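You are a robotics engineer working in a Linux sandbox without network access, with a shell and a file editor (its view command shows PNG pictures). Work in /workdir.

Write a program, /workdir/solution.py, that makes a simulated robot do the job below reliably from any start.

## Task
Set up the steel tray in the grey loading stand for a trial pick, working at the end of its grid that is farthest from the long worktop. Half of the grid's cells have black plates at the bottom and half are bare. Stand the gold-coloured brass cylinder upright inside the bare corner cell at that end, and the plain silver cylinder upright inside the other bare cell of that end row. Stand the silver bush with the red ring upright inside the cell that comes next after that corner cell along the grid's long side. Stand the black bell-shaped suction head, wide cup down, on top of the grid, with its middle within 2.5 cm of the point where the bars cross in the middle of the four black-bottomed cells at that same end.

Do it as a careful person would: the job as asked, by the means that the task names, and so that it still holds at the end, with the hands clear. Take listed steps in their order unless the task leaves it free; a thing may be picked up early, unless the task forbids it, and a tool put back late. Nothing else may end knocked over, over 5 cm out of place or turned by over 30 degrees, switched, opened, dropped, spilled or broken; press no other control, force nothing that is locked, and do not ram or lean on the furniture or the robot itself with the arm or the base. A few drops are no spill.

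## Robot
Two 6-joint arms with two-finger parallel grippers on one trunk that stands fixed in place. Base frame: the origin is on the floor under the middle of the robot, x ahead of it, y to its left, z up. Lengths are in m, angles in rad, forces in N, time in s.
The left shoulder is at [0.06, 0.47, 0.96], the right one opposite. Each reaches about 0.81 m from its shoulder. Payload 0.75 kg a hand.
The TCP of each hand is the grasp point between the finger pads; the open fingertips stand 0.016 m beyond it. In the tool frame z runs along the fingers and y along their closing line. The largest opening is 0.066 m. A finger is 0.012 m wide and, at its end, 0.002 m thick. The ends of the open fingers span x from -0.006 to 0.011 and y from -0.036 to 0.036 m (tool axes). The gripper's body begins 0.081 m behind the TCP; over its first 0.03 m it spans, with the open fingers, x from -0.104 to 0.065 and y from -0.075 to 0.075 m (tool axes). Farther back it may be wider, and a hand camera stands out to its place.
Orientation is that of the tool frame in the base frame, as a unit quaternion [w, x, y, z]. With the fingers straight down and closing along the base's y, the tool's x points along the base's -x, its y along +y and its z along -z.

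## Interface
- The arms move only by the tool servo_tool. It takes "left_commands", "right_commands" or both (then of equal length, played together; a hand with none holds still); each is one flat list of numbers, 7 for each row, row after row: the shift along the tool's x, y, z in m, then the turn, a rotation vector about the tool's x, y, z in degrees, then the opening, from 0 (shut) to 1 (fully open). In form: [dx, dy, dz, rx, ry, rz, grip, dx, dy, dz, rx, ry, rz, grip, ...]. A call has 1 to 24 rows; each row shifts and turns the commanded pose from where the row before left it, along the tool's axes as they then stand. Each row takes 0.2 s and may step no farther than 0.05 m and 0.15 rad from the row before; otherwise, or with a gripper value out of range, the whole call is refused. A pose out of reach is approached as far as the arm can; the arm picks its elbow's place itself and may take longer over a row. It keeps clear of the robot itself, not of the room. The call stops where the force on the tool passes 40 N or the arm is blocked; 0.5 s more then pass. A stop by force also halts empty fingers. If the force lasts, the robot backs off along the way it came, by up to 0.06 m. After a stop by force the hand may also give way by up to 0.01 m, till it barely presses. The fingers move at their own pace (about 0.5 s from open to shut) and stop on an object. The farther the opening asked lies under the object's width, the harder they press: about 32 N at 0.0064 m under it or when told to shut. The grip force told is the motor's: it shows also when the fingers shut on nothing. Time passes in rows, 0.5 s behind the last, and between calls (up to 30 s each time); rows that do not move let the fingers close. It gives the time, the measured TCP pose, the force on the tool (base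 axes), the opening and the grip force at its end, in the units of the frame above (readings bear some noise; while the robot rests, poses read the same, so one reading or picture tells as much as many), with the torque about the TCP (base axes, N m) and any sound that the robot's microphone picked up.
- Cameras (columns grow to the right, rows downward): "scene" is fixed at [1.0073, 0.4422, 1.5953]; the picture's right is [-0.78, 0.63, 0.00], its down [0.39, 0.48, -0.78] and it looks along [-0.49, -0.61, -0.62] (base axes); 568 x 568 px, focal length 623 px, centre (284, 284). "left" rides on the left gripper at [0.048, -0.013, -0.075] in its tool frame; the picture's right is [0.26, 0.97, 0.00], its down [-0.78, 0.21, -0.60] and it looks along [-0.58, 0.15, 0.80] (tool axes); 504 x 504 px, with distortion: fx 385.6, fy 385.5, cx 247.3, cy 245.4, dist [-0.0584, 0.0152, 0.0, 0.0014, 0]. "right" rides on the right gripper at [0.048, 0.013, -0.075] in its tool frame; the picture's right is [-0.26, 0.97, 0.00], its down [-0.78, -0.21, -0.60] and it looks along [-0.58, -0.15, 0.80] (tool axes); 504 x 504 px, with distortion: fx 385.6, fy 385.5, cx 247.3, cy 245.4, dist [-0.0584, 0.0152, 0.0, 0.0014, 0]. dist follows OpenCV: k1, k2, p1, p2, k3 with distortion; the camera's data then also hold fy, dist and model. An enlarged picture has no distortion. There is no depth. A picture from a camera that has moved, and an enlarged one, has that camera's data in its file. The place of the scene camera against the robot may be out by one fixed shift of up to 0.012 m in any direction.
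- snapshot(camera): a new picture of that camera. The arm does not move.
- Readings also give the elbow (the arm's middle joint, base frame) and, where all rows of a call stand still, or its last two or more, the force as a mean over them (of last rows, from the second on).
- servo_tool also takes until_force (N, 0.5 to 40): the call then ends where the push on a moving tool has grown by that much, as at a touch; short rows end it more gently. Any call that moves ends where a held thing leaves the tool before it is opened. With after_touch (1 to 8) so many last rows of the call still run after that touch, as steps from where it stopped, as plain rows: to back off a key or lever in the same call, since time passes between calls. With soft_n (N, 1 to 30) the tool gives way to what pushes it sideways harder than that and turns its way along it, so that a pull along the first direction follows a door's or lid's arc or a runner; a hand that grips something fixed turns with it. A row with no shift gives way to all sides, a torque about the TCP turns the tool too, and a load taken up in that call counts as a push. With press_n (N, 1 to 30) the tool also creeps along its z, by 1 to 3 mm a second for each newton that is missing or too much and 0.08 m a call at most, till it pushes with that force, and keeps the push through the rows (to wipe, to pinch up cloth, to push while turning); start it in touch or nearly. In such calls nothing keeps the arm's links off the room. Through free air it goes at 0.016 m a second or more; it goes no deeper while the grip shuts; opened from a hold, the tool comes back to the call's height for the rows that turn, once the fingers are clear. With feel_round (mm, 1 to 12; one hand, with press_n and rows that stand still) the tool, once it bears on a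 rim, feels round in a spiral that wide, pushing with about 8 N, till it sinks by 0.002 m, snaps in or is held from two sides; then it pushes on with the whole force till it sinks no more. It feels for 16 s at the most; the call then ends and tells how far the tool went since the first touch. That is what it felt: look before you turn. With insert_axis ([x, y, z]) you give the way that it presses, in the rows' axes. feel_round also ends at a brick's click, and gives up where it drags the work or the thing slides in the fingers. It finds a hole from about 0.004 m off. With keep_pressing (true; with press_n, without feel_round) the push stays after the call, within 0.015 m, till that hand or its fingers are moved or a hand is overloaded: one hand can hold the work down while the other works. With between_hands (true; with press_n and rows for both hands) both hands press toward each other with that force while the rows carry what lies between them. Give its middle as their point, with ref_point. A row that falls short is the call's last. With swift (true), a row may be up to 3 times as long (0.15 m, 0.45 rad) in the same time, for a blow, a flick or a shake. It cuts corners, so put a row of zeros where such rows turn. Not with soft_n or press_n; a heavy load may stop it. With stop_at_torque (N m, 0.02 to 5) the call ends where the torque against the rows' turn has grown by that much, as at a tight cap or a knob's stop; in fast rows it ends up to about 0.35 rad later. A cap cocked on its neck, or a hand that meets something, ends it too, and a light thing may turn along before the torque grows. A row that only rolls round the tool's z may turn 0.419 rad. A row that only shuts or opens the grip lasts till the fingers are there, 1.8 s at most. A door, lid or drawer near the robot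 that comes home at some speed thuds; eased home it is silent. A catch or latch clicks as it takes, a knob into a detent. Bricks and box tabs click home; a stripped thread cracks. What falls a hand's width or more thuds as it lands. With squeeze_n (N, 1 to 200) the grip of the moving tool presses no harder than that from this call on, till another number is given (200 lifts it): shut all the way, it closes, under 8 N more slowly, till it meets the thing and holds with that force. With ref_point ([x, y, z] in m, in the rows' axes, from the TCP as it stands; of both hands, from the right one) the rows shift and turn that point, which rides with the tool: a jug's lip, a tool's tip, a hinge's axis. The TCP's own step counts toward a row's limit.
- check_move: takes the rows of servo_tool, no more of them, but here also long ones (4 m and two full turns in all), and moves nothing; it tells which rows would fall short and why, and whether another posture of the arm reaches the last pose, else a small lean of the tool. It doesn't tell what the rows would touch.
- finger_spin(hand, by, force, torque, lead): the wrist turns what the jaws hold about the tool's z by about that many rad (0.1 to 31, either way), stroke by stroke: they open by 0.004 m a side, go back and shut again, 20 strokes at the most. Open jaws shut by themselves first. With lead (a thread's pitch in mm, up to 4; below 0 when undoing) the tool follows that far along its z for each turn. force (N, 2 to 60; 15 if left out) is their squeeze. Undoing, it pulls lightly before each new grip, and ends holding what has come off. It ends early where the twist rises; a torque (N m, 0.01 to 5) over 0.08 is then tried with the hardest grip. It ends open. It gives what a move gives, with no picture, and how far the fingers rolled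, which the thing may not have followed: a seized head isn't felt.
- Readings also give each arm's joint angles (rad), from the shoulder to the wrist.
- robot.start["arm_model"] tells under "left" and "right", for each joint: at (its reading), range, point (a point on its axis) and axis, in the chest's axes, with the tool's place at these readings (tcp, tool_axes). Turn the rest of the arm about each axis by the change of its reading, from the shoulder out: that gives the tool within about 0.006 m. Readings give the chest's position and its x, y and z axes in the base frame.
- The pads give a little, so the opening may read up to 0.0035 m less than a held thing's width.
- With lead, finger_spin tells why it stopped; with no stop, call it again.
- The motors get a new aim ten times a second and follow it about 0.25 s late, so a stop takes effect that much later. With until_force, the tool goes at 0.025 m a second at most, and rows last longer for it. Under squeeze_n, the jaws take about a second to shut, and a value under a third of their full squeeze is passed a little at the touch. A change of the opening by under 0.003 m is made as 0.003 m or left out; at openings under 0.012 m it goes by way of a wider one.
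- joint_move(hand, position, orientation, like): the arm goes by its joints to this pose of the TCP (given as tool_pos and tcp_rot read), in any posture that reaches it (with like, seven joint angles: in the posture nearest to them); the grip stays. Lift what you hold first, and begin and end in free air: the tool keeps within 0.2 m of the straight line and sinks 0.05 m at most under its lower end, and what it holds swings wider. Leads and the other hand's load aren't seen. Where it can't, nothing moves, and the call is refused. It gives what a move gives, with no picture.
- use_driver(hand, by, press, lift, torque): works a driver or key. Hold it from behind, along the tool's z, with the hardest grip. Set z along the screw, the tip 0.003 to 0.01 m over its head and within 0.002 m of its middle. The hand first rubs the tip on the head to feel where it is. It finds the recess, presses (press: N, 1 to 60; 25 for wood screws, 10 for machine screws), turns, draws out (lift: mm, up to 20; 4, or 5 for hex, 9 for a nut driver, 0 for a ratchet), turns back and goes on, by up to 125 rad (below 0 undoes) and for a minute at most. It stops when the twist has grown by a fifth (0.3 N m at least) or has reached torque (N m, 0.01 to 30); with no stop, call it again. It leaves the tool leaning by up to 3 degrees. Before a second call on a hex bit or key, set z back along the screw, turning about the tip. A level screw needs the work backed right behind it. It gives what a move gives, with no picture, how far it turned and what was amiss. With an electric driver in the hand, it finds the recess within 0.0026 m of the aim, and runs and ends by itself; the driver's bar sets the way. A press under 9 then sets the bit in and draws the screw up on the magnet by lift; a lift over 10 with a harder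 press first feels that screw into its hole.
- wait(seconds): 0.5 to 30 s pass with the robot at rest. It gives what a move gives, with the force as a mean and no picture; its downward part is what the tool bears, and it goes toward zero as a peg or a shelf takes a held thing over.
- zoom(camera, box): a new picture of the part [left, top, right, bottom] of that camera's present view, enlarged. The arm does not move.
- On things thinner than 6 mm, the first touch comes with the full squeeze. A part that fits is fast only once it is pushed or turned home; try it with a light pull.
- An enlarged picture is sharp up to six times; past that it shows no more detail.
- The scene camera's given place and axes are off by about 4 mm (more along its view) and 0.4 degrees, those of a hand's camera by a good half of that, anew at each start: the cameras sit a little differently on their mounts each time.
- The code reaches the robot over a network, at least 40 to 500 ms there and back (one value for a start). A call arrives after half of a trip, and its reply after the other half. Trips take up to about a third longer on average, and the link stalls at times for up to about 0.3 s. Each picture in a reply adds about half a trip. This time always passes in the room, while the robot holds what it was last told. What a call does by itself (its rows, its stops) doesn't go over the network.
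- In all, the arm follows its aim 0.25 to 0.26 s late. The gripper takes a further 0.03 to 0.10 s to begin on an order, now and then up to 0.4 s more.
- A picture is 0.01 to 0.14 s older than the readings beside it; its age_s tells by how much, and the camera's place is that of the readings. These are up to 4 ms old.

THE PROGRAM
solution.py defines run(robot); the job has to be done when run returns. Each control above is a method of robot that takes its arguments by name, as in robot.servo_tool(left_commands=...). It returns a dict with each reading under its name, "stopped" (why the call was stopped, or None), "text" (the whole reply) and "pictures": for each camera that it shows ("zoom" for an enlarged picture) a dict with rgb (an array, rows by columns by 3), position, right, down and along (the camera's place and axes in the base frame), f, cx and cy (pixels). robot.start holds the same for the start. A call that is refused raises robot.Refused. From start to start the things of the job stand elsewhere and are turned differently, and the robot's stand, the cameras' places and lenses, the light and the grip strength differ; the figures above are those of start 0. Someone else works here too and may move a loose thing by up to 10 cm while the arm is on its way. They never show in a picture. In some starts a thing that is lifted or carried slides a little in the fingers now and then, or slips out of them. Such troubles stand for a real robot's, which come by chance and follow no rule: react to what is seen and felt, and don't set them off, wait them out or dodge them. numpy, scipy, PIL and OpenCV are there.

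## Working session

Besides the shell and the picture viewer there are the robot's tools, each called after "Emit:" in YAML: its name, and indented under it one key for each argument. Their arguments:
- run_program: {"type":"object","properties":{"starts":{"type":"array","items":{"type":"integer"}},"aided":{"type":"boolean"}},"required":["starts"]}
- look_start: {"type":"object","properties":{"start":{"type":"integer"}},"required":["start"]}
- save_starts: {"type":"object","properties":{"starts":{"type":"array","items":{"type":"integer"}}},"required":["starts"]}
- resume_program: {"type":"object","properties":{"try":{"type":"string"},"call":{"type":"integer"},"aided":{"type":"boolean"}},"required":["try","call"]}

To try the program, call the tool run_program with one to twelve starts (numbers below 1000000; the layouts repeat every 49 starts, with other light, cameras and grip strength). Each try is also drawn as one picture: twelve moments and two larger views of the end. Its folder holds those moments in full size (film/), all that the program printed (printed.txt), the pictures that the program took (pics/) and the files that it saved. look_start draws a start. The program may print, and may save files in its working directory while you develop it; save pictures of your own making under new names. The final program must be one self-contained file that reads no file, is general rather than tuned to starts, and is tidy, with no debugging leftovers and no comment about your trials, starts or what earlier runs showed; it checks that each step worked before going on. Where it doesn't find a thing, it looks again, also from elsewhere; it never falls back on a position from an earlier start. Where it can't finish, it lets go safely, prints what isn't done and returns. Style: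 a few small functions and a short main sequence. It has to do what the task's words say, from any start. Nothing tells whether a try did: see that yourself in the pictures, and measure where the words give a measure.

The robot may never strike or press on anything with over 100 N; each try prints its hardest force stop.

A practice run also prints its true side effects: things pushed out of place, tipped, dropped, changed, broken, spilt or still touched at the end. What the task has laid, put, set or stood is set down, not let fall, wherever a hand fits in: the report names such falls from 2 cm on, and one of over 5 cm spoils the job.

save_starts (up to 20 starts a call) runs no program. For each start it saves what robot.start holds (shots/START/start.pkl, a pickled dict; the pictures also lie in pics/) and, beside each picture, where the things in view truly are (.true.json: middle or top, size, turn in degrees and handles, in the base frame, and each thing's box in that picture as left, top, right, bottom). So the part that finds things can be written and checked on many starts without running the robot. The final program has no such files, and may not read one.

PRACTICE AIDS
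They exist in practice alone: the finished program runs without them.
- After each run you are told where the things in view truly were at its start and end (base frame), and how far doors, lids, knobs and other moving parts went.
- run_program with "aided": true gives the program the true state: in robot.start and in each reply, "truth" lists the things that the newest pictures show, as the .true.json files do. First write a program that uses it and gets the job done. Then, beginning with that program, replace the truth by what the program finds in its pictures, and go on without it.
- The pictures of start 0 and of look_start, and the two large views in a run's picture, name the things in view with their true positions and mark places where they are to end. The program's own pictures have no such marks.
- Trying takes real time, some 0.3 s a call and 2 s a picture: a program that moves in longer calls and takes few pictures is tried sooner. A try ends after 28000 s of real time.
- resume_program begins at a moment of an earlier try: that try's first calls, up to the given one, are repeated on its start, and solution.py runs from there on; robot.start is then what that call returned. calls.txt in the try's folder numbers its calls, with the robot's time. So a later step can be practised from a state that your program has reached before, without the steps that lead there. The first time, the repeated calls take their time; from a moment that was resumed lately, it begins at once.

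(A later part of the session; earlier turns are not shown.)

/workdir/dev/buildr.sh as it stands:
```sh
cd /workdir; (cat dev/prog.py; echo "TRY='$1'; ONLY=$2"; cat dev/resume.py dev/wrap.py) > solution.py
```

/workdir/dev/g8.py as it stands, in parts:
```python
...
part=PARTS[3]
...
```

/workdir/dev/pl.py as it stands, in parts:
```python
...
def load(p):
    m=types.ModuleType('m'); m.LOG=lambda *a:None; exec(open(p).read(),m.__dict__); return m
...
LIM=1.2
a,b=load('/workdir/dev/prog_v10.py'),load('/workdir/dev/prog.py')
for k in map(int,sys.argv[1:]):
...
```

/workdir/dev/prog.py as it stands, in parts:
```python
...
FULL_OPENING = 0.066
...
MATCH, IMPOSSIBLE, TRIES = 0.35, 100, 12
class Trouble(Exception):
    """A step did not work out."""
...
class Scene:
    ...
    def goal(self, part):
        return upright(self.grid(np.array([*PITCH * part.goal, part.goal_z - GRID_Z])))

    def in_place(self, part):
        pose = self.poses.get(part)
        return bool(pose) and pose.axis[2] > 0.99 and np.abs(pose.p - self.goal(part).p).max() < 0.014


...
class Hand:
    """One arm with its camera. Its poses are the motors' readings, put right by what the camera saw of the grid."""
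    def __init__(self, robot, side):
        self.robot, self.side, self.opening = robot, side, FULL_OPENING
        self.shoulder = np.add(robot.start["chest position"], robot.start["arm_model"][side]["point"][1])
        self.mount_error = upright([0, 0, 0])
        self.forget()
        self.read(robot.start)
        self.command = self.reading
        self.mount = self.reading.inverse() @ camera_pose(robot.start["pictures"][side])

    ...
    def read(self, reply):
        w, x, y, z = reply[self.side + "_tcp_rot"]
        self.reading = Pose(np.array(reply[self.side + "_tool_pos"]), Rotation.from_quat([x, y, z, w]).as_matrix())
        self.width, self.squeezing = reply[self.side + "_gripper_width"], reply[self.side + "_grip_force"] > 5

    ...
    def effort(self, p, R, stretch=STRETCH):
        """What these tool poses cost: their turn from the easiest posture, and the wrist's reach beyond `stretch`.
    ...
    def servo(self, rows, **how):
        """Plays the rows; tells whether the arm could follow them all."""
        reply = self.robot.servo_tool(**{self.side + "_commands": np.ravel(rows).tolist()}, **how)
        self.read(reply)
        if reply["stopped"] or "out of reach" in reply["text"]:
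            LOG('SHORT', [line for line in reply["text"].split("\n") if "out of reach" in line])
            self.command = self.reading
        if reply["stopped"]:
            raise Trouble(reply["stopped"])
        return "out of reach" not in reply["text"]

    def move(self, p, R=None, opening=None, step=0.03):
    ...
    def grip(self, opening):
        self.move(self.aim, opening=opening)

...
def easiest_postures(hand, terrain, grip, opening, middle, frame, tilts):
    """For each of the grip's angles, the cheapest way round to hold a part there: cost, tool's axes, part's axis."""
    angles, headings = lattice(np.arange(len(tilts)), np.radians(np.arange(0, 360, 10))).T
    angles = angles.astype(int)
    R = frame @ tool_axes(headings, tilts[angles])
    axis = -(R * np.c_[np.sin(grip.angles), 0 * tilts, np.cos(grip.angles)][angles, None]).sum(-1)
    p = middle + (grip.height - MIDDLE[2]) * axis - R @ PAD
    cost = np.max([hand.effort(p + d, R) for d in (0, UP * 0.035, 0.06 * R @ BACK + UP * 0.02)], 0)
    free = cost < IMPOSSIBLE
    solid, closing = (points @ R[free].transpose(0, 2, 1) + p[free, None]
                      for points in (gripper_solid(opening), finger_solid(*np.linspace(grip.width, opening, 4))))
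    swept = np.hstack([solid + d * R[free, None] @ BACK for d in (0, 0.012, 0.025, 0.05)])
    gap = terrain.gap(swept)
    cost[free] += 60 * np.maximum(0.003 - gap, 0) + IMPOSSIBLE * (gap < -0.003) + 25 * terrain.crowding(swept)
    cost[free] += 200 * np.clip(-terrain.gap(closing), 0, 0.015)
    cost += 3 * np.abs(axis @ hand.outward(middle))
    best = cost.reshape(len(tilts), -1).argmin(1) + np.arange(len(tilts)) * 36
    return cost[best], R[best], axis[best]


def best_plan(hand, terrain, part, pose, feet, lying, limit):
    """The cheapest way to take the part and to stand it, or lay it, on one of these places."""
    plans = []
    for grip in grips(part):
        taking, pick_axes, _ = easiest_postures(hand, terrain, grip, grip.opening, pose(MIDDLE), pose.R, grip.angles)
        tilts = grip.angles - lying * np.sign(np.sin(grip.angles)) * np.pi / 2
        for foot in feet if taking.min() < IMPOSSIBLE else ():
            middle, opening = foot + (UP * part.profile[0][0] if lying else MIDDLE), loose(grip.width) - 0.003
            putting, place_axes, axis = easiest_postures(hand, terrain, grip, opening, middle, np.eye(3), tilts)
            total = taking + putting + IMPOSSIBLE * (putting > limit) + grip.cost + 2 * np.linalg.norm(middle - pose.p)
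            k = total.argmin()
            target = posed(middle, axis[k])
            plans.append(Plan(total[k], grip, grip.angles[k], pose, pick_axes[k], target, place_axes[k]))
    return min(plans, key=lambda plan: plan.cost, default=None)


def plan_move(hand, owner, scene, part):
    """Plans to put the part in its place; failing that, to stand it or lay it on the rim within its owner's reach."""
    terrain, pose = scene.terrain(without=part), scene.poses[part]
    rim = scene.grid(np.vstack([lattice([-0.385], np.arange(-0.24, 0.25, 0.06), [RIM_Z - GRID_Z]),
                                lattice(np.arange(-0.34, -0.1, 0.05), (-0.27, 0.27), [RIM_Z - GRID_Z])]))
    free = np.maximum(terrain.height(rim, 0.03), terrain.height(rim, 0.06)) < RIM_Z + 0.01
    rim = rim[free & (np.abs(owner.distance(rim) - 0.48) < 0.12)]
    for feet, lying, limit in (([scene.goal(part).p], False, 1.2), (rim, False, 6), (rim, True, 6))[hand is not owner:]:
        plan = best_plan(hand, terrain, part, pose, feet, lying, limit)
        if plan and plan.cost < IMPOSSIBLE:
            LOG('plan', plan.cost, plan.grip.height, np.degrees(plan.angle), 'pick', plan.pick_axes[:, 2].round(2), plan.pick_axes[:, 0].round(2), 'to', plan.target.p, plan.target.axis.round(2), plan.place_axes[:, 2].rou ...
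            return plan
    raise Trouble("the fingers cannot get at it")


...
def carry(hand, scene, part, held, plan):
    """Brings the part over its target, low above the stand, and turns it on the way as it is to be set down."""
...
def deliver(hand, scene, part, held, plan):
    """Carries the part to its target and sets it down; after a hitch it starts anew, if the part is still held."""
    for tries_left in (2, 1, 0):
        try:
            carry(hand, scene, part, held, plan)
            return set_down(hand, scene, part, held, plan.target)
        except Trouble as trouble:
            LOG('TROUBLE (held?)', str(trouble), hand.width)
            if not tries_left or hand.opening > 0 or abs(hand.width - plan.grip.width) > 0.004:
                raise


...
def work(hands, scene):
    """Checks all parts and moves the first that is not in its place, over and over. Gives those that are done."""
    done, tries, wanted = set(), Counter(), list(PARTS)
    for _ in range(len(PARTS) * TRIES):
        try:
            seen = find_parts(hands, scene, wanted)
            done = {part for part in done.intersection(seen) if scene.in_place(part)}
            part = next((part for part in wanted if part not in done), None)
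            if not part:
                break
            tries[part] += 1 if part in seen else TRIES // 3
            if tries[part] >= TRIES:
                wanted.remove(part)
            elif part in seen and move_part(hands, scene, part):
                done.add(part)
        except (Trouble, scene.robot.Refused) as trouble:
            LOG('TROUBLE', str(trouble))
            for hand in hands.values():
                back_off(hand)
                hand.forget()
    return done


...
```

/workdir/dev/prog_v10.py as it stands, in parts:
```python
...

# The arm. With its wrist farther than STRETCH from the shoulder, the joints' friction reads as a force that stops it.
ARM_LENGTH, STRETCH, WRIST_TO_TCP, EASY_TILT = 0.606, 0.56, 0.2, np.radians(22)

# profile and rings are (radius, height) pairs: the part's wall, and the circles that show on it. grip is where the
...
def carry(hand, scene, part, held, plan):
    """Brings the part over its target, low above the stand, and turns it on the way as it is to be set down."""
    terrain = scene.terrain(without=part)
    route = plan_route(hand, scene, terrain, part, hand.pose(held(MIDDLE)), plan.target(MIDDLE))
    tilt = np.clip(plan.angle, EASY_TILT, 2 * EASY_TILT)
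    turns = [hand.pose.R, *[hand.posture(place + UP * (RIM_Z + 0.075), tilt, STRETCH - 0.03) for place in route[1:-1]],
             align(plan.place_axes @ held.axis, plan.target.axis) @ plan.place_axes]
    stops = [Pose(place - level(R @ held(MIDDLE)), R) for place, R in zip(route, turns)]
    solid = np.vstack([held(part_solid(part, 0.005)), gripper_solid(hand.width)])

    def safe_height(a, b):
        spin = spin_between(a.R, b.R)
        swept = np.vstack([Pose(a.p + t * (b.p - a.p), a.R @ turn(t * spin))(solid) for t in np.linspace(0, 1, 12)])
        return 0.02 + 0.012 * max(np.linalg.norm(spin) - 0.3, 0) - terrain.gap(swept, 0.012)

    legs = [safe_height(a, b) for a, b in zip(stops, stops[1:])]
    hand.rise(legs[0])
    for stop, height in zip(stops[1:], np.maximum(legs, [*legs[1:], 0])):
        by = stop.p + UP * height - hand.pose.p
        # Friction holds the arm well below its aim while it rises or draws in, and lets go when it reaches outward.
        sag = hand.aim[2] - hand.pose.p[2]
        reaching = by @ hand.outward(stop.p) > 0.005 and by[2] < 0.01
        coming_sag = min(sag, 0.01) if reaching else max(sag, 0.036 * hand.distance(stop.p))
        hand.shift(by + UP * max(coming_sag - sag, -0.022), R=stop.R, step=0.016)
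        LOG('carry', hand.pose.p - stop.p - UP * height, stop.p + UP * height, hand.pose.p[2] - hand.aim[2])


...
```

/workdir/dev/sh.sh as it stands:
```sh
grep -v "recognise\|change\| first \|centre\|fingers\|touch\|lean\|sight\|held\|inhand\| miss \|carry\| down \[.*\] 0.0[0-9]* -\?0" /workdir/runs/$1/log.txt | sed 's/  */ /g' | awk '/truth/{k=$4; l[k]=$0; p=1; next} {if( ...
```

```bash
cd /workdir && cp dev/prog_v10.py dev/prog.py && python - <<'E'
s=open('dev/prog.py').read()
def rep(a,b):
    global s
    assert s.count(a)==1,a
    s=s.replace(a,b)
rep("""# The arm. With its wrist farther than STRETCH from the shoulder, the joints' friction reads as a force that stops it.
ARM_LENGTH, STRETCH, WRIST_TO_TCP, EASY_TILT = 0.606, 0.56, 0.2, np.radians(22)""",
"""# The arm. With its wrist farther than STRETCH from the shoulder, the joints' friction reads as a force that stops it.
# It keeps within SHORT_STRETCH while it carries, and for picking and placing too once it has been stopped by force.
ARM_LENGTH, STRETCH, SHORT_STRETCH, WRIST_TO_TCP, EASY_TILT = 0.606, 0.56, 0.53, 0.2, np.radians(22)""")
rep("STRETCH - 0.03) for place","SHORT_STRETCH) for place")
rep("self.robot, self.side, self.opening = robot, side, FULL_OPENING","self.robot, self.side, self.opening, self.stretch = robot, side, FULL_OPENING, STRETCH")
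rep("""        if reply["stopped"]:
            raise Trouble(reply["stopped"])
""","""        if reply["stopped"]:
            self.stretch = SHORT_STRETCH if "force" in reply["stopped"] else self.stretch
            raise Trouble(reply["stopped"])
""")
rep("hand.effort(p + d, R) for d in","hand.effort(p + d, R, hand.stretch) for d in")
rep("def best_plan(hand, terrain, part, pose, feet, lying, limit):","def best_plan(hand, terrain, part, pose, feet, lying, slack):")
rep("""            total = taking + putting + IMPOSSIBLE * (putting > limit) + grip.cost + 2 * np.linalg.norm(middle - pose.p)
""","""            awkward = putting > putting.min() + slack
            total = taking + putting + IMPOSSIBLE * awkward + grip.cost + 2 * np.linalg.norm(middle - pose.p)
""")
rep("""    for feet, lying, limit in (([scene.goal(part).p], False, 1.2), (rim, False, 6), (rim, True, 6))[hand is not owner:]:
        plan = best_plan(hand, terrain, part, pose, feet, lying, limit)
""","""    for feet, lying, slack in (([scene.goal(part).p], False, 1), (rim, False, 6), (rim, True, 6))[hand is not owner:]:
        plan = best_plan(hand, terrain, part, pose, feet, lying, slack)
""")
rep("""    \"\"\"Carries the part to its target and sets it down; after a hitch it starts anew, if the part is still held.\"\"\"
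    for tries_left in (2, 1, 0):
        try:
            carry(hand, scene, part, held, plan)
""","""    \"\"\"Carries the part to its target and sets it down; after a hitch it goes on, if the part is still held.\"\"\"
    for tries_left in (3, 2, 1, 0):
        try:
            pose = hand.pose @ held
            if pose.axis @ plan.target.axis < 0.98 or (np.abs(pose.p - plan.target.p) > [0.014, 0.014, 0.035]).any():
                carry(hand, scene, part, held, plan)
""")
rep("""    \"\"\"Checks all parts and moves the first that is not in its place, over and over. Gives those that are done.\"\"\"
""","""    \"\"\"Checks all parts and moves the first that is not in its place, over and over. Gives those that are done.

    A part that got into its place by a mishap is set there anew, unless it has been gone for three times already.
    \"\"\"
""")
rep("""            done = {part for part in done.intersection(seen) if scene.in_place(part)}
""","""            done = {part for part in seen if scene.in_place(part) and (part in done or tries[part] >= 3)}
""")
open('dev/prog.py','w').write(s)
E
diff dev/prog_v10.py dev/prog.py; cat dev/inject.py dev/resume.py; grep -h STOP runs/*/log.txt | sed 's/^.*STOP//; s/row [0-9]*/row N/' | sort | uniq -c | sort -rn | cut -c1-260 | head
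```

```text
40c40,41
< ARM_LENGTH, STRETCH, WRIST_TO_TCP, EASY_TILT = 0.606, 0.56, 0.2, np.radians(22)
---
> # It keeps within SHORT_STRETCH while it carries, and for picking and placing too once it has been stopped by force.
> ARM_LENGTH, STRETCH, SHORT_STRETCH, WRIST_TO_TCP, EASY_TILT = 0.606, 0.56, 0.53, 0.2, np.radians(22)
616c617
<         self.robot, self.side, self.opening = robot, side, FULL_OPENING
---
>         self.robot, self.side, self.opening, self.stretch = robot, side, FULL_OPENING, STRETCH
681a683
>             self.stretch = SHORT_STRETCH if "force" in reply["stopped"] else self.stretch
880c882
<     cost = np.max([hand.effort(p + d, R) for d in (0, UP * 0.035, 0.06 * R @ BACK + UP * 0.02)], 0)
---
>     cost = np.max([hand.effort(p + d, R, hand.stretch) for d in (0, UP * 0.035, 0.06 * R @ BACK + UP * 0.02)], 0)
893c895
< def best_plan(hand, terrain, part, pose, feet, lying, limit):
---
> def best_plan(hand, terrain, part, pose, feet, lying, slack):
902c904,905
<             total = taking + putting + IMPOSSIBLE * (putting > limit) + grip.cost + 2 * np.linalg.norm(middle - pose.p)
---
>             awkward = putting > putting.min() + slack
>             total = taking + putting + IMPOSSIBLE * awkward + grip.cost + 2 * np.linalg.norm(middle - pose.p)
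916,917c919,920
<     for feet, lying, limit in (([scene.goal(part).p], False, 1.2), (rim, False, 6), (rim, True, 6))[hand is not owner:]:
<         plan = best_plan(hand, terrain, part, pose, feet, lying, limit)
---
>     for feet, lying, slack in (([scene.goal(part).p], False, 1), (rim, False, 6), (rim, True, 6))[hand is not owner:]:
>         plan = best_plan(hand, terrain, part, pose, feet, lying, slack)
1010c1013
<     turns = [hand.pose.R, *[hand.posture(place + UP * (RIM_Z + 0.075), tilt, STRETCH - 0.03) for place in route[1:-1]],
---
>     turns = [hand.pose.R, *[hand.posture(place + UP * (RIM_Z + 0.075), tilt, SHORT_STRETCH) for place in route[1:-1]],
1076,1077c1079,1080
<     """Carries the part to its target and sets it down; after a hitch it starts anew, if the part is still held."""
<     for tries_left in (2, 1, 0):
---
>     """Carries the part to its target and sets it down; after a hitch it goes on, if the part is still held."""
>     for tries_left in (3, 2, 1, 0):
1079c1082,1084
<             carry(hand, scene, part, held, plan)
---
>             pose = hand.pose @ held
>             if pose.axis @ plan.target.axis < 0.98 or (np.abs(pose.p - plan.target.p) > [0.014, 0.014, 0.035]).any():
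>                 carry(hand, scene, part, held, plan)
1125c1130,1133
<     """Checks all parts and moves the first that is not in its place, over and over. Gives those that are done."""
---
>     """Checks all parts and moves the first that is not in its place, over and over. Gives those that are done.
> 
>     A part that got into its place by a mishap is set there anew, unless it has been gone for three times already.
>     """
1130c1138
<             done = {part for part in done.intersection(seen) if scene.in_place(part)}
---
>             done = {part for part in seen if scene.in_place(part) and (part in done or tries[part] >= 3)}

# ---- development only: drop each part once on its way
_DROPPED=set(); _ARM={}; _RNG=[]
_carry=carry
def carry(hand, scene, part, held, plan):
    if not _RNG: _RNG.append(np.random.default_rng(int(abs(hand.robot.start['left_tool_pos'][0])*1e5)+SEED))
    if part.name not in _DROPPED and part.name[1] in WHICH:
        _DROPPED.add(part.name); _ARM.update(n=int(_RNG[0].choice(LEGS)),t=Terrain(scene.grid,{}))
    try: _carry(hand, scene, part, held, plan)
    finally: _ARM.clear()
_servo=Hand.servo
def servo(self, rows, **how):
    if _ARM and _ARM['t'].height(self.aim[None])[0]<RIM_Z-0.005:
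        _ARM['n']-=1
        if _ARM['n']<0:
            k=int(_RNG[0].integers(0,len(rows)))
            rows=[r[:6]+[min(1,(self.width+0.004)/0.066) if i>=k else 0] for i,r in enumerate(rows)]
            _ARM.clear(); _servo(self,rows); self.opening=FULL_OPENING
            raise Trouble('injected drop')
    return _servo(self,rows,**how)
Hand.servo=servo

# ---- development only: go on from an earlier try
import pickle as _p, json as _j, glob as _g
_OLD=_p.load(open('/workdir/runs/%s/log.pkl'%TRY,'rb')) if _g.glob('/workdir/runs/%s/log.pkl'%TRY) else [(0,0,_p.load(open('/workdir/shots/%s/start.pkl'%TRY.split('start')[1],'rb')))]
_hinit=Hand.__init__
def _h(self,robot,side):
    now=robot.start; robot.start=_OLD[0][2]; _hinit(self,robot,side); robot.start=now
    self.read(robot.wait(seconds=0.5)); self.command=self.reading
Hand.__init__=_h
_sinit=Scene.__init__
def _s(self,robot):
    _sinit(self,robot)
    f=sorted(_g.glob('/workdir/runs/%s/pics/*scene.png'%TRY))[2]
    self.before=self.view(dict(self.whole.picture,rgb=cv2.imread(f)[...,::-1]))
Scene.__init__=_s
_fp=find_parts
PARTS=tuple(PARTS[k] for k in ONLY)
import os as _os
if _os.path.exists('/workdir/dev/hook.py'): exec(open('/workdir/dev/hook.py').read())
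     28  stopped in row N (right hand): the held thing left the tool; the commanded pose is now the measured one
     11  stopped in row N (left hand): the force on the tool passed its limit at 40 N (the readings are from after the stop); the commanded pose is now the measured one
     10  stopped in row N (left hand): the held thing left the tool; the commanded pose is now the measured one
      3  stopped in row N (right hand): the force on the tool passed its limit at 40 N (the readings are from after the stop); the commanded pose is now the measured one
      1  stopped in row N (left hand): it sank and bears again, or is held from two sides; the commanded pose is now the measured one
```

Emit:
save_starts:
  starts: [202]

```text
shots/202: start.pkl, pics/000_scene.true.json, pics/000_right.true.json, pics/000_left.true.json
```

```bash
cd /workdir && ls dev/hook.py 2>/dev/null; sh dev/buildr.sh 058_start202 "[0,1,2,3]" && python -m py_compile solution.py && echo ok
```

```text
ok
```

Emit:
resume_program:
  try: "058_start202"
  call: 44
  aided: true

```text
start 202: the program ran to its end; ended at 712 s after 425 calls; force stops 3, the hardest at 40 N; side effects: none; picture: runs/063_start202/film.png
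truly, at the start (base frame, m): red-ringed short bush middle [0.612, -0.244, 0.889], turned -103.0 degrees; second outer open grid cell top [0.599, -0.048, 0.795], turned 90.0 degrees; aluminium blank middle [0.555, -0.189, 0.89], turned 93.0 degrees; brass blank middle [0.336, -0.102, 0.89], turned 38.0 degrees; suction head middle [0.423, 0.318, 0.89], turned 65.0 degrees; steel cell grid middle [0.698, 0.048, 0.817], turned 90.0 degrees; vent button middle [0.423, 0.318, 0.922], slid to -0.0 (shut 0.0, open 0.003); black nest plate middle [0.599, 0.113, 0.8], turned 90.0 degrees
truly, at the end (base frame, m): red-ringed short bush middle [0.599, -0.046, 0.824], turned -80.0 degrees; second outer open grid cell top [0.599, -0.048, 0.795], turned 90.0 degrees; aluminium blank middle [0.531, 0.019, 0.825], turned 99.0 degrees; first inner open grid cell top [0.532, 0.017, 0.795], turned 90.0 degrees; brass blank middle [0.533, -0.047, 0.825], turned 31.0 degrees; suction head middle [0.566, 0.112, 0.87], turned 45.0 degrees; steel cell grid middle [0.697, 0.048, 0.817], turned 90.0 degrees
truly, parts that move: vent button slides from 0 (shut) to 3 (open) mm: -0 at the start, -0 to -0 on the way, -0 at the end; sliding carrier plate slides from 0 (shut) to 240 (open) mm: 0 at the start, 0 to 0.1 on the way, 0.1 at the end
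```

```bash
cd /workdir && cat runs/063_start202/printed.txt; sh dev/sh.sh 063_start202 | head -120
```

```text
#0 STOP stopped in row 1 (right hand): the force on the tool passed its lim
#9 truth brass bla [0.529, -0.052, 0.825] 0
#14 scene grid [0.7 0.048 0.834] 0.6169
#28 grid [ 7.2 -8.7 -5.7] [-0.8 2.2 2.1] 0.6389 652
#32 grid [-3.1 0.1 1.2] [ 0.4 -0. 0.3] 0.619 658
#32 plan 0.8103 0.055 24 to [ 0.534 -0.051 0.795] [-0. -0. 1.] [ 0.31 0.26 
#45 grid height [1.1 0.5 1.3] 0.0001142
#46 grid [4.1 0.2 1. ] [-0.6 0.4 -0.3] 0.5267 470
#57 truth brass bla [0.529, -0.049, 0.842] 2
#59 grid [-0.3 -0.5 0.2] [ 0. 0. -0.] 0.5062 492
#59 truth brass bla [0.527, -0.05, 0.825] 1
#60 STOP stopped in row 1 (right hand): the force on the tool passed its li
#61 SHORT []
#61 TROUBLE stopped in row 1 (right hand): the force on the tool passed its
#79 grid [ 7. -8.4 -5.8] [-0.8 2.2 2.1] 0.645 652
#83 grid [ 1.4 1.4 -0.7] [0.3 0. 0.3] 0.6276 650
#83 plan 1.099 0.055 34 to [ 0.534 -0.051 0.795] [0. 0. 1.] [ 0.43 0.36 -0.
#96 grid height [1.3 0.6 1.5] 6.9e-05
#97 grid [ 1. -1.5 1.5] [0.1 0.4 0.1] 0.5012 431
#107 truth brass bla [0.53, -0.048, 0.848] 3
#109 grid [-0.3 -0.3 0.4] [-0.4 0.1 0. ] 0.5058 445
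#110 truth brass bla [0.529, -0.049, 0.835] 1
#110 STOP stopped in row 2 (right hand): the force on the tool passed its l
#111 SHORT []
#111 TROUBLE stopped in row 2 (right hand): the force on the tool passed it
#117 truth brass bla [0.53, -0.049, 0.825] 0
#129 grid [ 8.3 -9.2 -5.7] [-1. 2.3 1.9] 0.6306 650
#133 grid [ 0.7 0.4 -0.4] [ 0.2 -0.1 0.3] 0.6384 645
#133 plan 1.121 0.055 34 to [ 0.534 -0.051 0.795] [0. 0. 1.] [ 0.43 0.36 -0
#148 grid height [1.2 0.5 1.3] 4.009e-05
#149 grid [0.6 0.2 1.4] [0.4 0.4 0.1] 0.4849 441
#159 truth brass bla [0.53, -0.048, 0.849] 2
#161 grid [-0.5 -0.3 0. ] [-0.3 0.1 -0. ] 0.4912 443
#169 truth brass bla [0.529, -0.047, 0.878] 3
#171 grid height [ 0.3 0.5 -0.1] -0.0006336
#176 truth brass bla [0.532, -0.049, 0.892] 1
#178 grid [-2.1 -0.5 -0.3] [ 0.2 -0.4 -0.1] 0.5051 436
#183 truth brass bla [0.532, -0.047, 0.827] 2
#198 plan 1.885 0.05 44 to [0.534 0.014 0.795] [-0. -0. 1.] [ 0.45 0.53 -0.
#213 truth aluminium [0.565, -0.12, 0.852] 77
#214 SHORT []
#236 grid [ 7.1 -8.4 -5.8] [-0.7 2.3 2. ] 0.6315 652
#240 grid [-0.4 2.9 -2. ] [ 0.4 -0.2 0.5] 0.6581 514
#240 plan 6.367 0.054 114 to [ 0.476 -0.249 0.877] [-0.5 0.87 0. ] [-0.2 0.
#276 truth aluminium [0.454, -0.218, 0.879] 86
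#293 grid [-2.7 3. 0.3] [0.2 0.1 0.3] 0.6622 360
#293 plan 3.961 0.05 48 to [0.534 0.014 0.795] [ 0. -0. 1.] [ 0.37 0.64 -0.
#323 truth aluminium [0.535, 0.014, 0.896] 1
#325 grid [1.7 0.5 5.1] [-0.9 -0.1 -0.1] 0.6127 312
#331 truth aluminium [0.53, 0.017, 0.825] 1
#346 plan 1.872 0.0515 44 to [ 0.601 -0.051 0.795] [ 0. -0. 1.] [ 0.53 0.45
#365 truth red-ringe [0.602, -0.054, 0.883] 1
#367 grid [ 4. -4.5 -3.4] [ 0.6 0.6 -0.1] 0.5985 415
#372 truth red-ringe [0.598, -0.048, 0.824] 2
#390 grid [ 1.7 -7.6 -1. ] [-0.6 -2.8 -0.1] 0.5919 681
#390 plan 0.7119 0.049 26 to [0.567 0.113 0.84 ] [-0. -0. 1.] [ 0.34 -0.28 
#408 truth suction h [0.567, 0.114, 0.894] 1
#410 grid [-1.1 1.3 3.4] [-0.2 0.6 0.1] 0.5614 439
```

```bash
cd /workdir && cat > dev/fr3.py <<'E'
import pickle,sys,numpy as np
from scipy.spatial.transform import Rotation as Ro
L=pickle.load(open(f'runs/{sys.argv[1]}/log.pkl','rb'))
last=None
for i,(n,k,rep,T) in enumerate(L):
    if 'right_tcp_rot' in rep:
        w,x,y,z=rep['right_tcp_rot']; R=Ro.from_quat([x,y,z,w]).as_matrix()
    if int(sys.argv[2])<=i<=int(sys.argv[3]):
        if n=='servo_tool' and 'right_commands' in k:
            rows=np.reshape(k['right_commands'],(-1,7))
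            print(i,len(rows),'cmd',(R@rows[:,:3].sum(0)*1000).round(1),rows[:,3:6].sum(0).round(1),'p',np.round(np.array(rep['right_tool_pos'])*1000,1),'F',rep['right_contact_force'],'el',rep['right_joint angles'][3],'STOP' if rep['stopped'] else '')
        else: print(i,n,T['brass blank']['centre'])
E
python dev/fr3.py 063_start202 44 62; echo; python dev/fr3.py 063_start202 95 112; echo; python dev/fr3.py 063_start202 158 170
```

```text
44 zoom [0.529, -0.052, 0.825]
45 snapshot [0.529, -0.052, 0.825]
46 2 cmd [1.6 3.6 5. ] [0. 0. 0.] p [529.6 -42.7 859.6] F [-21.5, -20.9, -2.0] el 1.012 
47 2 cmd [-0.5  3.   5. ] [0. 0. 0.] p [529.3 -41.5 860.7] F [-21.5, -20.5, -4.4] el 0.993 
48 2 cmd [-0.1  2.1  5. ] [0. 0. 0.] p [528.8 -39.2 864.8] F [-22.4, -22.3, -5.0] el 0.977 
49 2 cmd [ 0.4 -0.2  5. ] [0. 0. 0.] p [529.2 -38.8 868.7] F [-21.5, -20.2, -5.4] el 0.963 
50 2 cmd [ 0.1 -0.6  5. ] [0. 0. 0.] p [528.1 -39.8 868.3] F [-17.6, -15.9, -7.1] el 0.962 
51 2 cmd [1.4 0.6 5. ] [0. 0. 0.] p [528.7 -39.1 873.4] F [-19.1, -17.7, -7.8] el 0.944 
52 2 cmd [ 0.8 -0.1  5. ] [0. 0. 0.] p [529.8 -38.5 878.9] F [-18.9, -18.4, -7.6] el 0.929 
53 1 cmd [-0.4 -0.7  4.3] [0. 0. 0.] p [529.  -39.1 878.7] F [-10.8, -8.2, -8.1] el 0.927 
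54 1 cmd [0.7 0.  4.4] [0. 0. 0.] p [528.5 -40.1 879.6] F [-13.7, -13.0, -10.3] el 0.922 
55 1 cmd [1.3 1.2 3.4] [0. 0. 0.] p [530.6 -38.2 888.8] F [-19.0, -15.8, -9.6] el 0.895 
56 2 cmd [-1.1 -1.  -5. ] [0. 0. 0.] p [531.7 -37.6 888.4] F [11.6, 11.0, 0.0] el 0.897 
57 2 cmd [-2.3 -1.8 -4.9] [0. 0. 0.] p [529.3 -40.  876.4] F [16.3, 15.0, -3.0] el 0.932 
58 snapshot [0.529, -0.049, 0.842]
59 1 cmd [-0. -0.  5.] [-0.  -3.7  0.1] p [527.  -41.2 859.8] F [27.5, 27.4, -9.5] el 1.023 
60 2 cmd [2.2 2.  4.8] [0. 0. 0.] p [526.9 -41.5 859.5] F [-7.2, -7.1, -2.6] el 1.026 STOP
61 servo_tool [0.527, -0.05, 0.825]
62 1 cmd [0. 0. 0.] [0. 0. 0.] p [526.9 -41.6 859.5] F [-5.7, -5.6, -2.2] el 1.025 

95 zoom [0.529, -0.048, 0.825]
96 snapshot [0.529, -0.048, 0.825]
97 2 cmd [ 1.9 -0.2  5. ] [0. 0. 0.] p [524.6 -41.8 861.2] F [-10.2, -10.4, -0.7] el 1.269 
98 2 cmd [1.4 0.5 5. ] [0. 0. 0.] p [524.  -42.4 861.7] F [-17.8, -17.5, -4.0] el 1.264 
99 2 cmd [2.2 1.3 5. ] [0. 0. 0.] p [526.2 -40.7 866.8] F [-17.8, -17.3, -3.0] el 1.243 
100 2 cmd [-0.  -0.4  5. ] [0. 0. 0.] p [526.4 -41.  868.2] F [-13.1, -11.9, -4.9] el 1.236 
101 2 cmd [-0.1  0.1  5. ] [0. 0. 0.] p [525.8 -41.4 868.3] F [-15.1, -14.0, -6.7] el 1.232 
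102 2 cmd [0.7 0.8 5. ] [0. 0. 0.] p [525.5 -41.6 869.7] F [-12.5, -11.6, -7.5] el 1.223 
103 2 cmd [1.1 1.1 5. ] [0. 0. 0.] p [526.5 -40.7 873.6] F [-13.3, -11.6, -8.4] el 1.211 
104 2 cmd [0.1 0.2 5. ] [0. 0. 0.] p [527.2 -40.2 876.8] F [-11.4, -10.4, -7.5] el 1.199 
105 2 cmd [-0.5 -0.2  5. ] [0. 0. 0.] p [526.8 -41.  876.7] F [-9.6, -8.8, -11.2] el 1.196 
106 2 cmd [0.1 0.8 5. ] [0. 0. 0.] p [526.3 -41.6 878.2] F [-6.9, -5.8, -12.5] el 1.19 
107 2 cmd [0.8 1.5 4.9] [0. 0. 0.] p [527.8 -40.  884.1] F [-7.2, -7.4, -11.1] el 1.171 
108 snapshot [0.53, -0.048, 0.849]
109 1 cmd [-0.  0.  5.] [ 0.1 -4.   0. ] p [529.1 -39.5 876.6] F [26.4, 21.9, -11.0] el 1.223 
110 2 cmd [-2.7 -1.1  5.2] [0. 0. 0.] p [525.5 -41.7 871. ] F [-13.1, -12.0, -4.0] el 1.237 STOP
111 servo_tool [0.529, -0.049, 0.835]
112 1 cmd [0. 0. 0.] [0. 0. 0.] p [525.7 -41.5 871.1] F [-13.1, -11.4, -3.7] el 1.236 

158 2 cmd [1.1 0.3 5. ] [0. 0. 0.] p [526.9 -39.4 881.4] F [-9.3, -7.0, -11.3] el 1.192 
159 1 cmd [ 0.6 -0.3  2.6] [0. 0. 0.] p [528.4 -39.7 884.1] F [-8.3, -7.1, -10.5] el 1.185 
160 snapshot [0.53, -0.048, 0.849]
161 2 cmd [ 0.7 -0.2  5. ] [0. 0. 0.] p [528.8 -40.4 886.3] F [-7.1, -6.2, -12.0] el 1.176 
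162 2 cmd [-0.7  0.8  5. ] [0. 0. 0.] p [528.  -41.2 885.9] F [-3.7, -2.8, -14.2] el 1.175 
163 2 cmd [0.3 1.7 4.9] [0. 0. 0.] p [528.9 -40.2 891.6] F [-3.4, -4.4, -13.2] el 1.157 
164 2 cmd [-0.7  0.7  5. ] [0. 0. 0.] p [528.4 -40.4 892.8] F [-1.9, -2.2, -14.4] el 1.154 
165 2 cmd [-0.1  1.1  5. ] [0. 0. 0.] p [527.6 -39.8 895. ] F [-0.1, -1.6, -15.3] el 1.145 
166 2 cmd [0.9 0.6 5. ] [0. 0. 0.] p [528.6 -38.3 900.4] F [1.8, 0.7, -13.9] el 1.129 
167 2 cmd [-0.2 -0.9  5. ] [0. 0. 0.] p [527.6 -39.1 903.9] F [-0.6, 0.2, -15.4] el 1.124 
168 2 cmd [ 0.9 -0.1  5. ] [0. 0. 0.] p [528.4 -38.6 908.4] F [0.5, -0.1, -14.8] el 1.112 
169 2 cmd [ 0.1 -0.6  5. ] [0. 0. 0.] p [527.9 -38.8 913.4] F [0.8, 0.0, -16.2] el 1.107 
170 zoom [0.529, -0.047, 0.878]
```

```bash
cd /workdir && cat > dev/inject2.py <<'E'

# ---- development only: real stops while setting down
_ARM={}; _SEEN=set(); _RNG=np.random.default_rng(3)
_set_down=set_down
def set_down(hand, scene, part, held, target):
    if part.name not in _SEEN:
        _SEEN.add(part.name); _ARM.update(n=int(_RNG.integers(1,4)),skip=int(_RNG.integers(0,4)))
    _ARM['on']=True
    try: return _set_down(hand, scene, part, held, target)
    finally: _ARM['on']=False
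_servo=Hand.servo
def servo(self, rows, **how):
    if _ARM.get('on') and _ARM['n']>0 and self.opening==0:
        _ARM['skip']-=1
        if _ARM['skip']<0:
            try: return _servo(self,rows,until_force=0.5)
            except Trouble:
                _ARM['n']-=1; _ARM['skip']=int(_RNG.integers(0,3)); self.stretch=SHORT_STRETCH
                raise
    return _servo(self,rows,**how)
Hand.servo=servo
E
cat dev/prog.py dev/inject2.py dev/wrap.py > solution.py && python -m py_compile solution.py && echo ok
```

```text
ok
```

Emit:
run_program:
  starts: [6,3,12,24]
  aided: true

```text
start 6: the program ran to its end; ended at 557 s after 339 calls; force stops 2, the hardest at 40 N; side effects: none; picture: runs/064_start6/film.png
truly, at the start (base frame, m): red-ringed short bush middle [0.612, -0.244, 0.889], turned -103.0 degrees; second outer open grid cell top [0.599, -0.048, 0.795], turned 90.0 degrees; aluminium blank middle [0.555, -0.189, 0.89], turned 93.0 degrees; first inner open grid cell top [0.532, 0.017, 0.795], turned 90.0 degrees; brass blank middle [0.336, -0.102, 0.89], turned 38.0 degrees; suction head middle [0.423, 0.318, 0.89], turned 65.0 degrees; steel cell grid middle [0.698, 0.049, 0.817], turned 90.0 degrees; vent button middle [0.423, 0.318, 0.922], slid to -0.0 (shut 0.0, open 0.003); black nest plate middle [0.599, 0.114, 0.8], turned 90.0 degrees
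truly, at the end (base frame, m): red-ringed short bush middle [0.6, -0.047, 0.824], turned -99.0 degrees; second outer open grid cell top [0.599, -0.048, 0.795], turned 90.0 degrees; aluminium blank middle [0.53, 0.02, 0.825], turned 126.0 degrees; first inner open grid cell top [0.532, 0.017, 0.795], turned 90.0 degrees; brass blank middle [0.536, -0.051, 0.825], turned 35.0 degrees; suction head middle [0.568, 0.113, 0.87], turned 43.0 degrees; steel cell grid middle [0.696, 0.048, 0.817], turned 90.0 degrees
truly, parts that move: vent button slides from 0 (shut) to 3 (open) mm: -0 at the start, -0 to -0 on the way, -0 at the end; sliding carrier plate slides from 0 (shut) to 240 (open) mm: 0 at the start, 0 to 0.1 on the way, 0.1 at the end

start 3: the program ran to its end; ended at 476 s after 338 calls; force stops 2, the hardest at 40 N; side effects: none; picture: runs/064_start3/film.png
truly, at the start (base frame, m): red-ringed short bush middle [0.5, -0.239, 0.889], turned -87.0 degrees; second outer open grid cell top [0.649, -0.098, 0.795], turned 90.0 degrees; aluminium blank middle [0.573, -0.281, 0.89], turned -129.0 degrees; first inner open grid cell top [0.582, -0.033, 0.795], turned 90.0 degrees; brass blank middle [0.433, -0.262, 0.89], turned 25.0 degrees; first outer open grid cell top [0.582, -0.098, 0.795], turned 90.0 degrees; suction head middle [0.519, 0.257, 0.89], turned 4.0 degrees; steel cell grid middle [0.748, -0.002, 0.817], turned 90.0 degrees; vent button middle [0.519, 0.257, 0.922], slid to -0.0 (shut 0.0, open 0.003)
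truly, at the end (base frame, m): red-ringed short bush middle [0.654, -0.099, 0.824], turned -103.0 degrees; second outer open grid cell top [0.649, -0.098, 0.795], turned 90.0 degrees; aluminium blank middle [0.584, -0.031, 0.825], turned -131.0 degrees; first inner open grid cell top [0.582, -0.033, 0.795], turned 90.0 degrees; brass blank middle [0.583, -0.1, 0.825], turned 36.0 degrees; first outer open grid cell top [0.582, -0.098, 0.795], turned 90.0 degrees; suction head middle [0.616, 0.059, 0.87], turned -29.0 degrees; steel cell grid middle [0.747, -0.002, 0.817], turned 90.0 degrees
truly, parts that move: vent button slides from 0 (shut) to 3 (open) mm: -0 at the start, -0 to -0 on the way, -0 at the end; sliding carrier plate slides from 0 (shut) to 240 (open) mm: 0 at the start, 0 to 0.1 on the way, 0.1 at the end

start 12: the program ran to its end; ended at 495 s after 293 calls; force stops 1, the hardest at 40 N; side effects: none; picture: runs/064_start12/film.png
truly, at the start (base frame, m): red-ringed short bush middle [0.486, -0.249, 0.889], turned 91.0 degrees; second outer open grid cell top [0.599, -0.098, 0.795], turned 90.0 degrees; aluminium blank middle [0.658, -0.262, 0.89], turned 102.0 degrees; brass blank middle [0.39, -0.284, 0.89], turned 57.0 degrees; first outer open grid cell top [0.532, -0.098, 0.795], turned 90.0 degrees; suction head middle [0.479, 0.284, 0.89], turned -166.0 degrees; steel cell grid middle [0.698, -0.002, 0.817], turned 90.0 degrees; vent button middle [0.479, 0.284, 0.922], slid to -0.0 (shut 0.0, open 0.003); black nest plate middle [0.599, 0.063, 0.8], turned 90.0 degrees
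truly, at the end (base frame, m): red-ringed short bush middle [0.605, -0.099, 0.824], turned 110.0 degrees; second outer open grid cell top [0.599, -0.098, 0.795], turned 90.0 degrees; aluminium blank middle [0.536, -0.032, 0.825], turned 121.0 degrees; brass blank middle [0.535, -0.099, 0.825], turned 67.0 degrees; first outer open grid cell top [0.532, -0.098, 0.795], turned 90.0 degrees; suction head middle [0.567, 0.061, 0.87], turned 171.0 degrees; steel cell grid middle [0.697, -0.003, 0.817], turned 90.0 degrees
truly, parts that move: vent button slides from 0 (shut) to 3 (open) mm: -0 at the start, -0 to -0 on the way, -0 at the end; sliding carrier plate slides from 0 (shut) to 240 (open) mm: 0 at the start, 0 to 0 on the way, 0 at the end

start 24: the program ran to its end; ended at 340 s after 234 calls; force stops 0; side effects: none; picture: runs/064_start24/film.png
truly, at the start (base frame, m): red-ringed short bush middle [0.475, -0.296, 0.889], turned -25.0 degrees; second outer open grid cell top [0.599, -0.148, 0.795], turned 90.0 degrees; aluminium blank middle [0.608, -0.341, 0.89], turned -45.0 degrees; brass blank middle [0.312, -0.209, 0.89], turned 62.0 degrees; first outer open grid cell top [0.532, -0.148, 0.795], turned 90.0 degrees; suction head middle [0.477, 0.22, 0.89], turned -93.0 degrees; steel cell grid middle [0.698, -0.052, 0.817], turned 90.0 degrees; vent button middle [0.477, 0.22, 0.922], slid to -0.0 (shut 0.0, open 0.003); black nest plate middle [0.599, 0.013, 0.8], turned 90.0 degrees
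truly, at the end (base frame, m): red-ringed short bush middle [0.6, -0.145, 0.824], turned -15.0 degrees; second outer open grid cell top [0.599, -0.148, 0.795], turned 90.0 degrees; aluminium blank middle [0.535, -0.08, 0.825], turned -17.0 degrees; brass blank middle [0.534, -0.146, 0.825], turned 41.0 degrees; suction head middle [0.568, 0.012, 0.87], turned -93.0 degrees; steel cell grid middle [0.697, -0.051, 0.817], turned 90.0 degrees
truly, parts that move: vent button slides from 0 (shut) to 3 (open) mm: -0 at the start, -0 to -0 on the way, -0 at the end; sliding carrier plate slides from 0 (shut) to 240 (open) mm: 0 at the start, 0 to 0 on the way, 0 at the end
```

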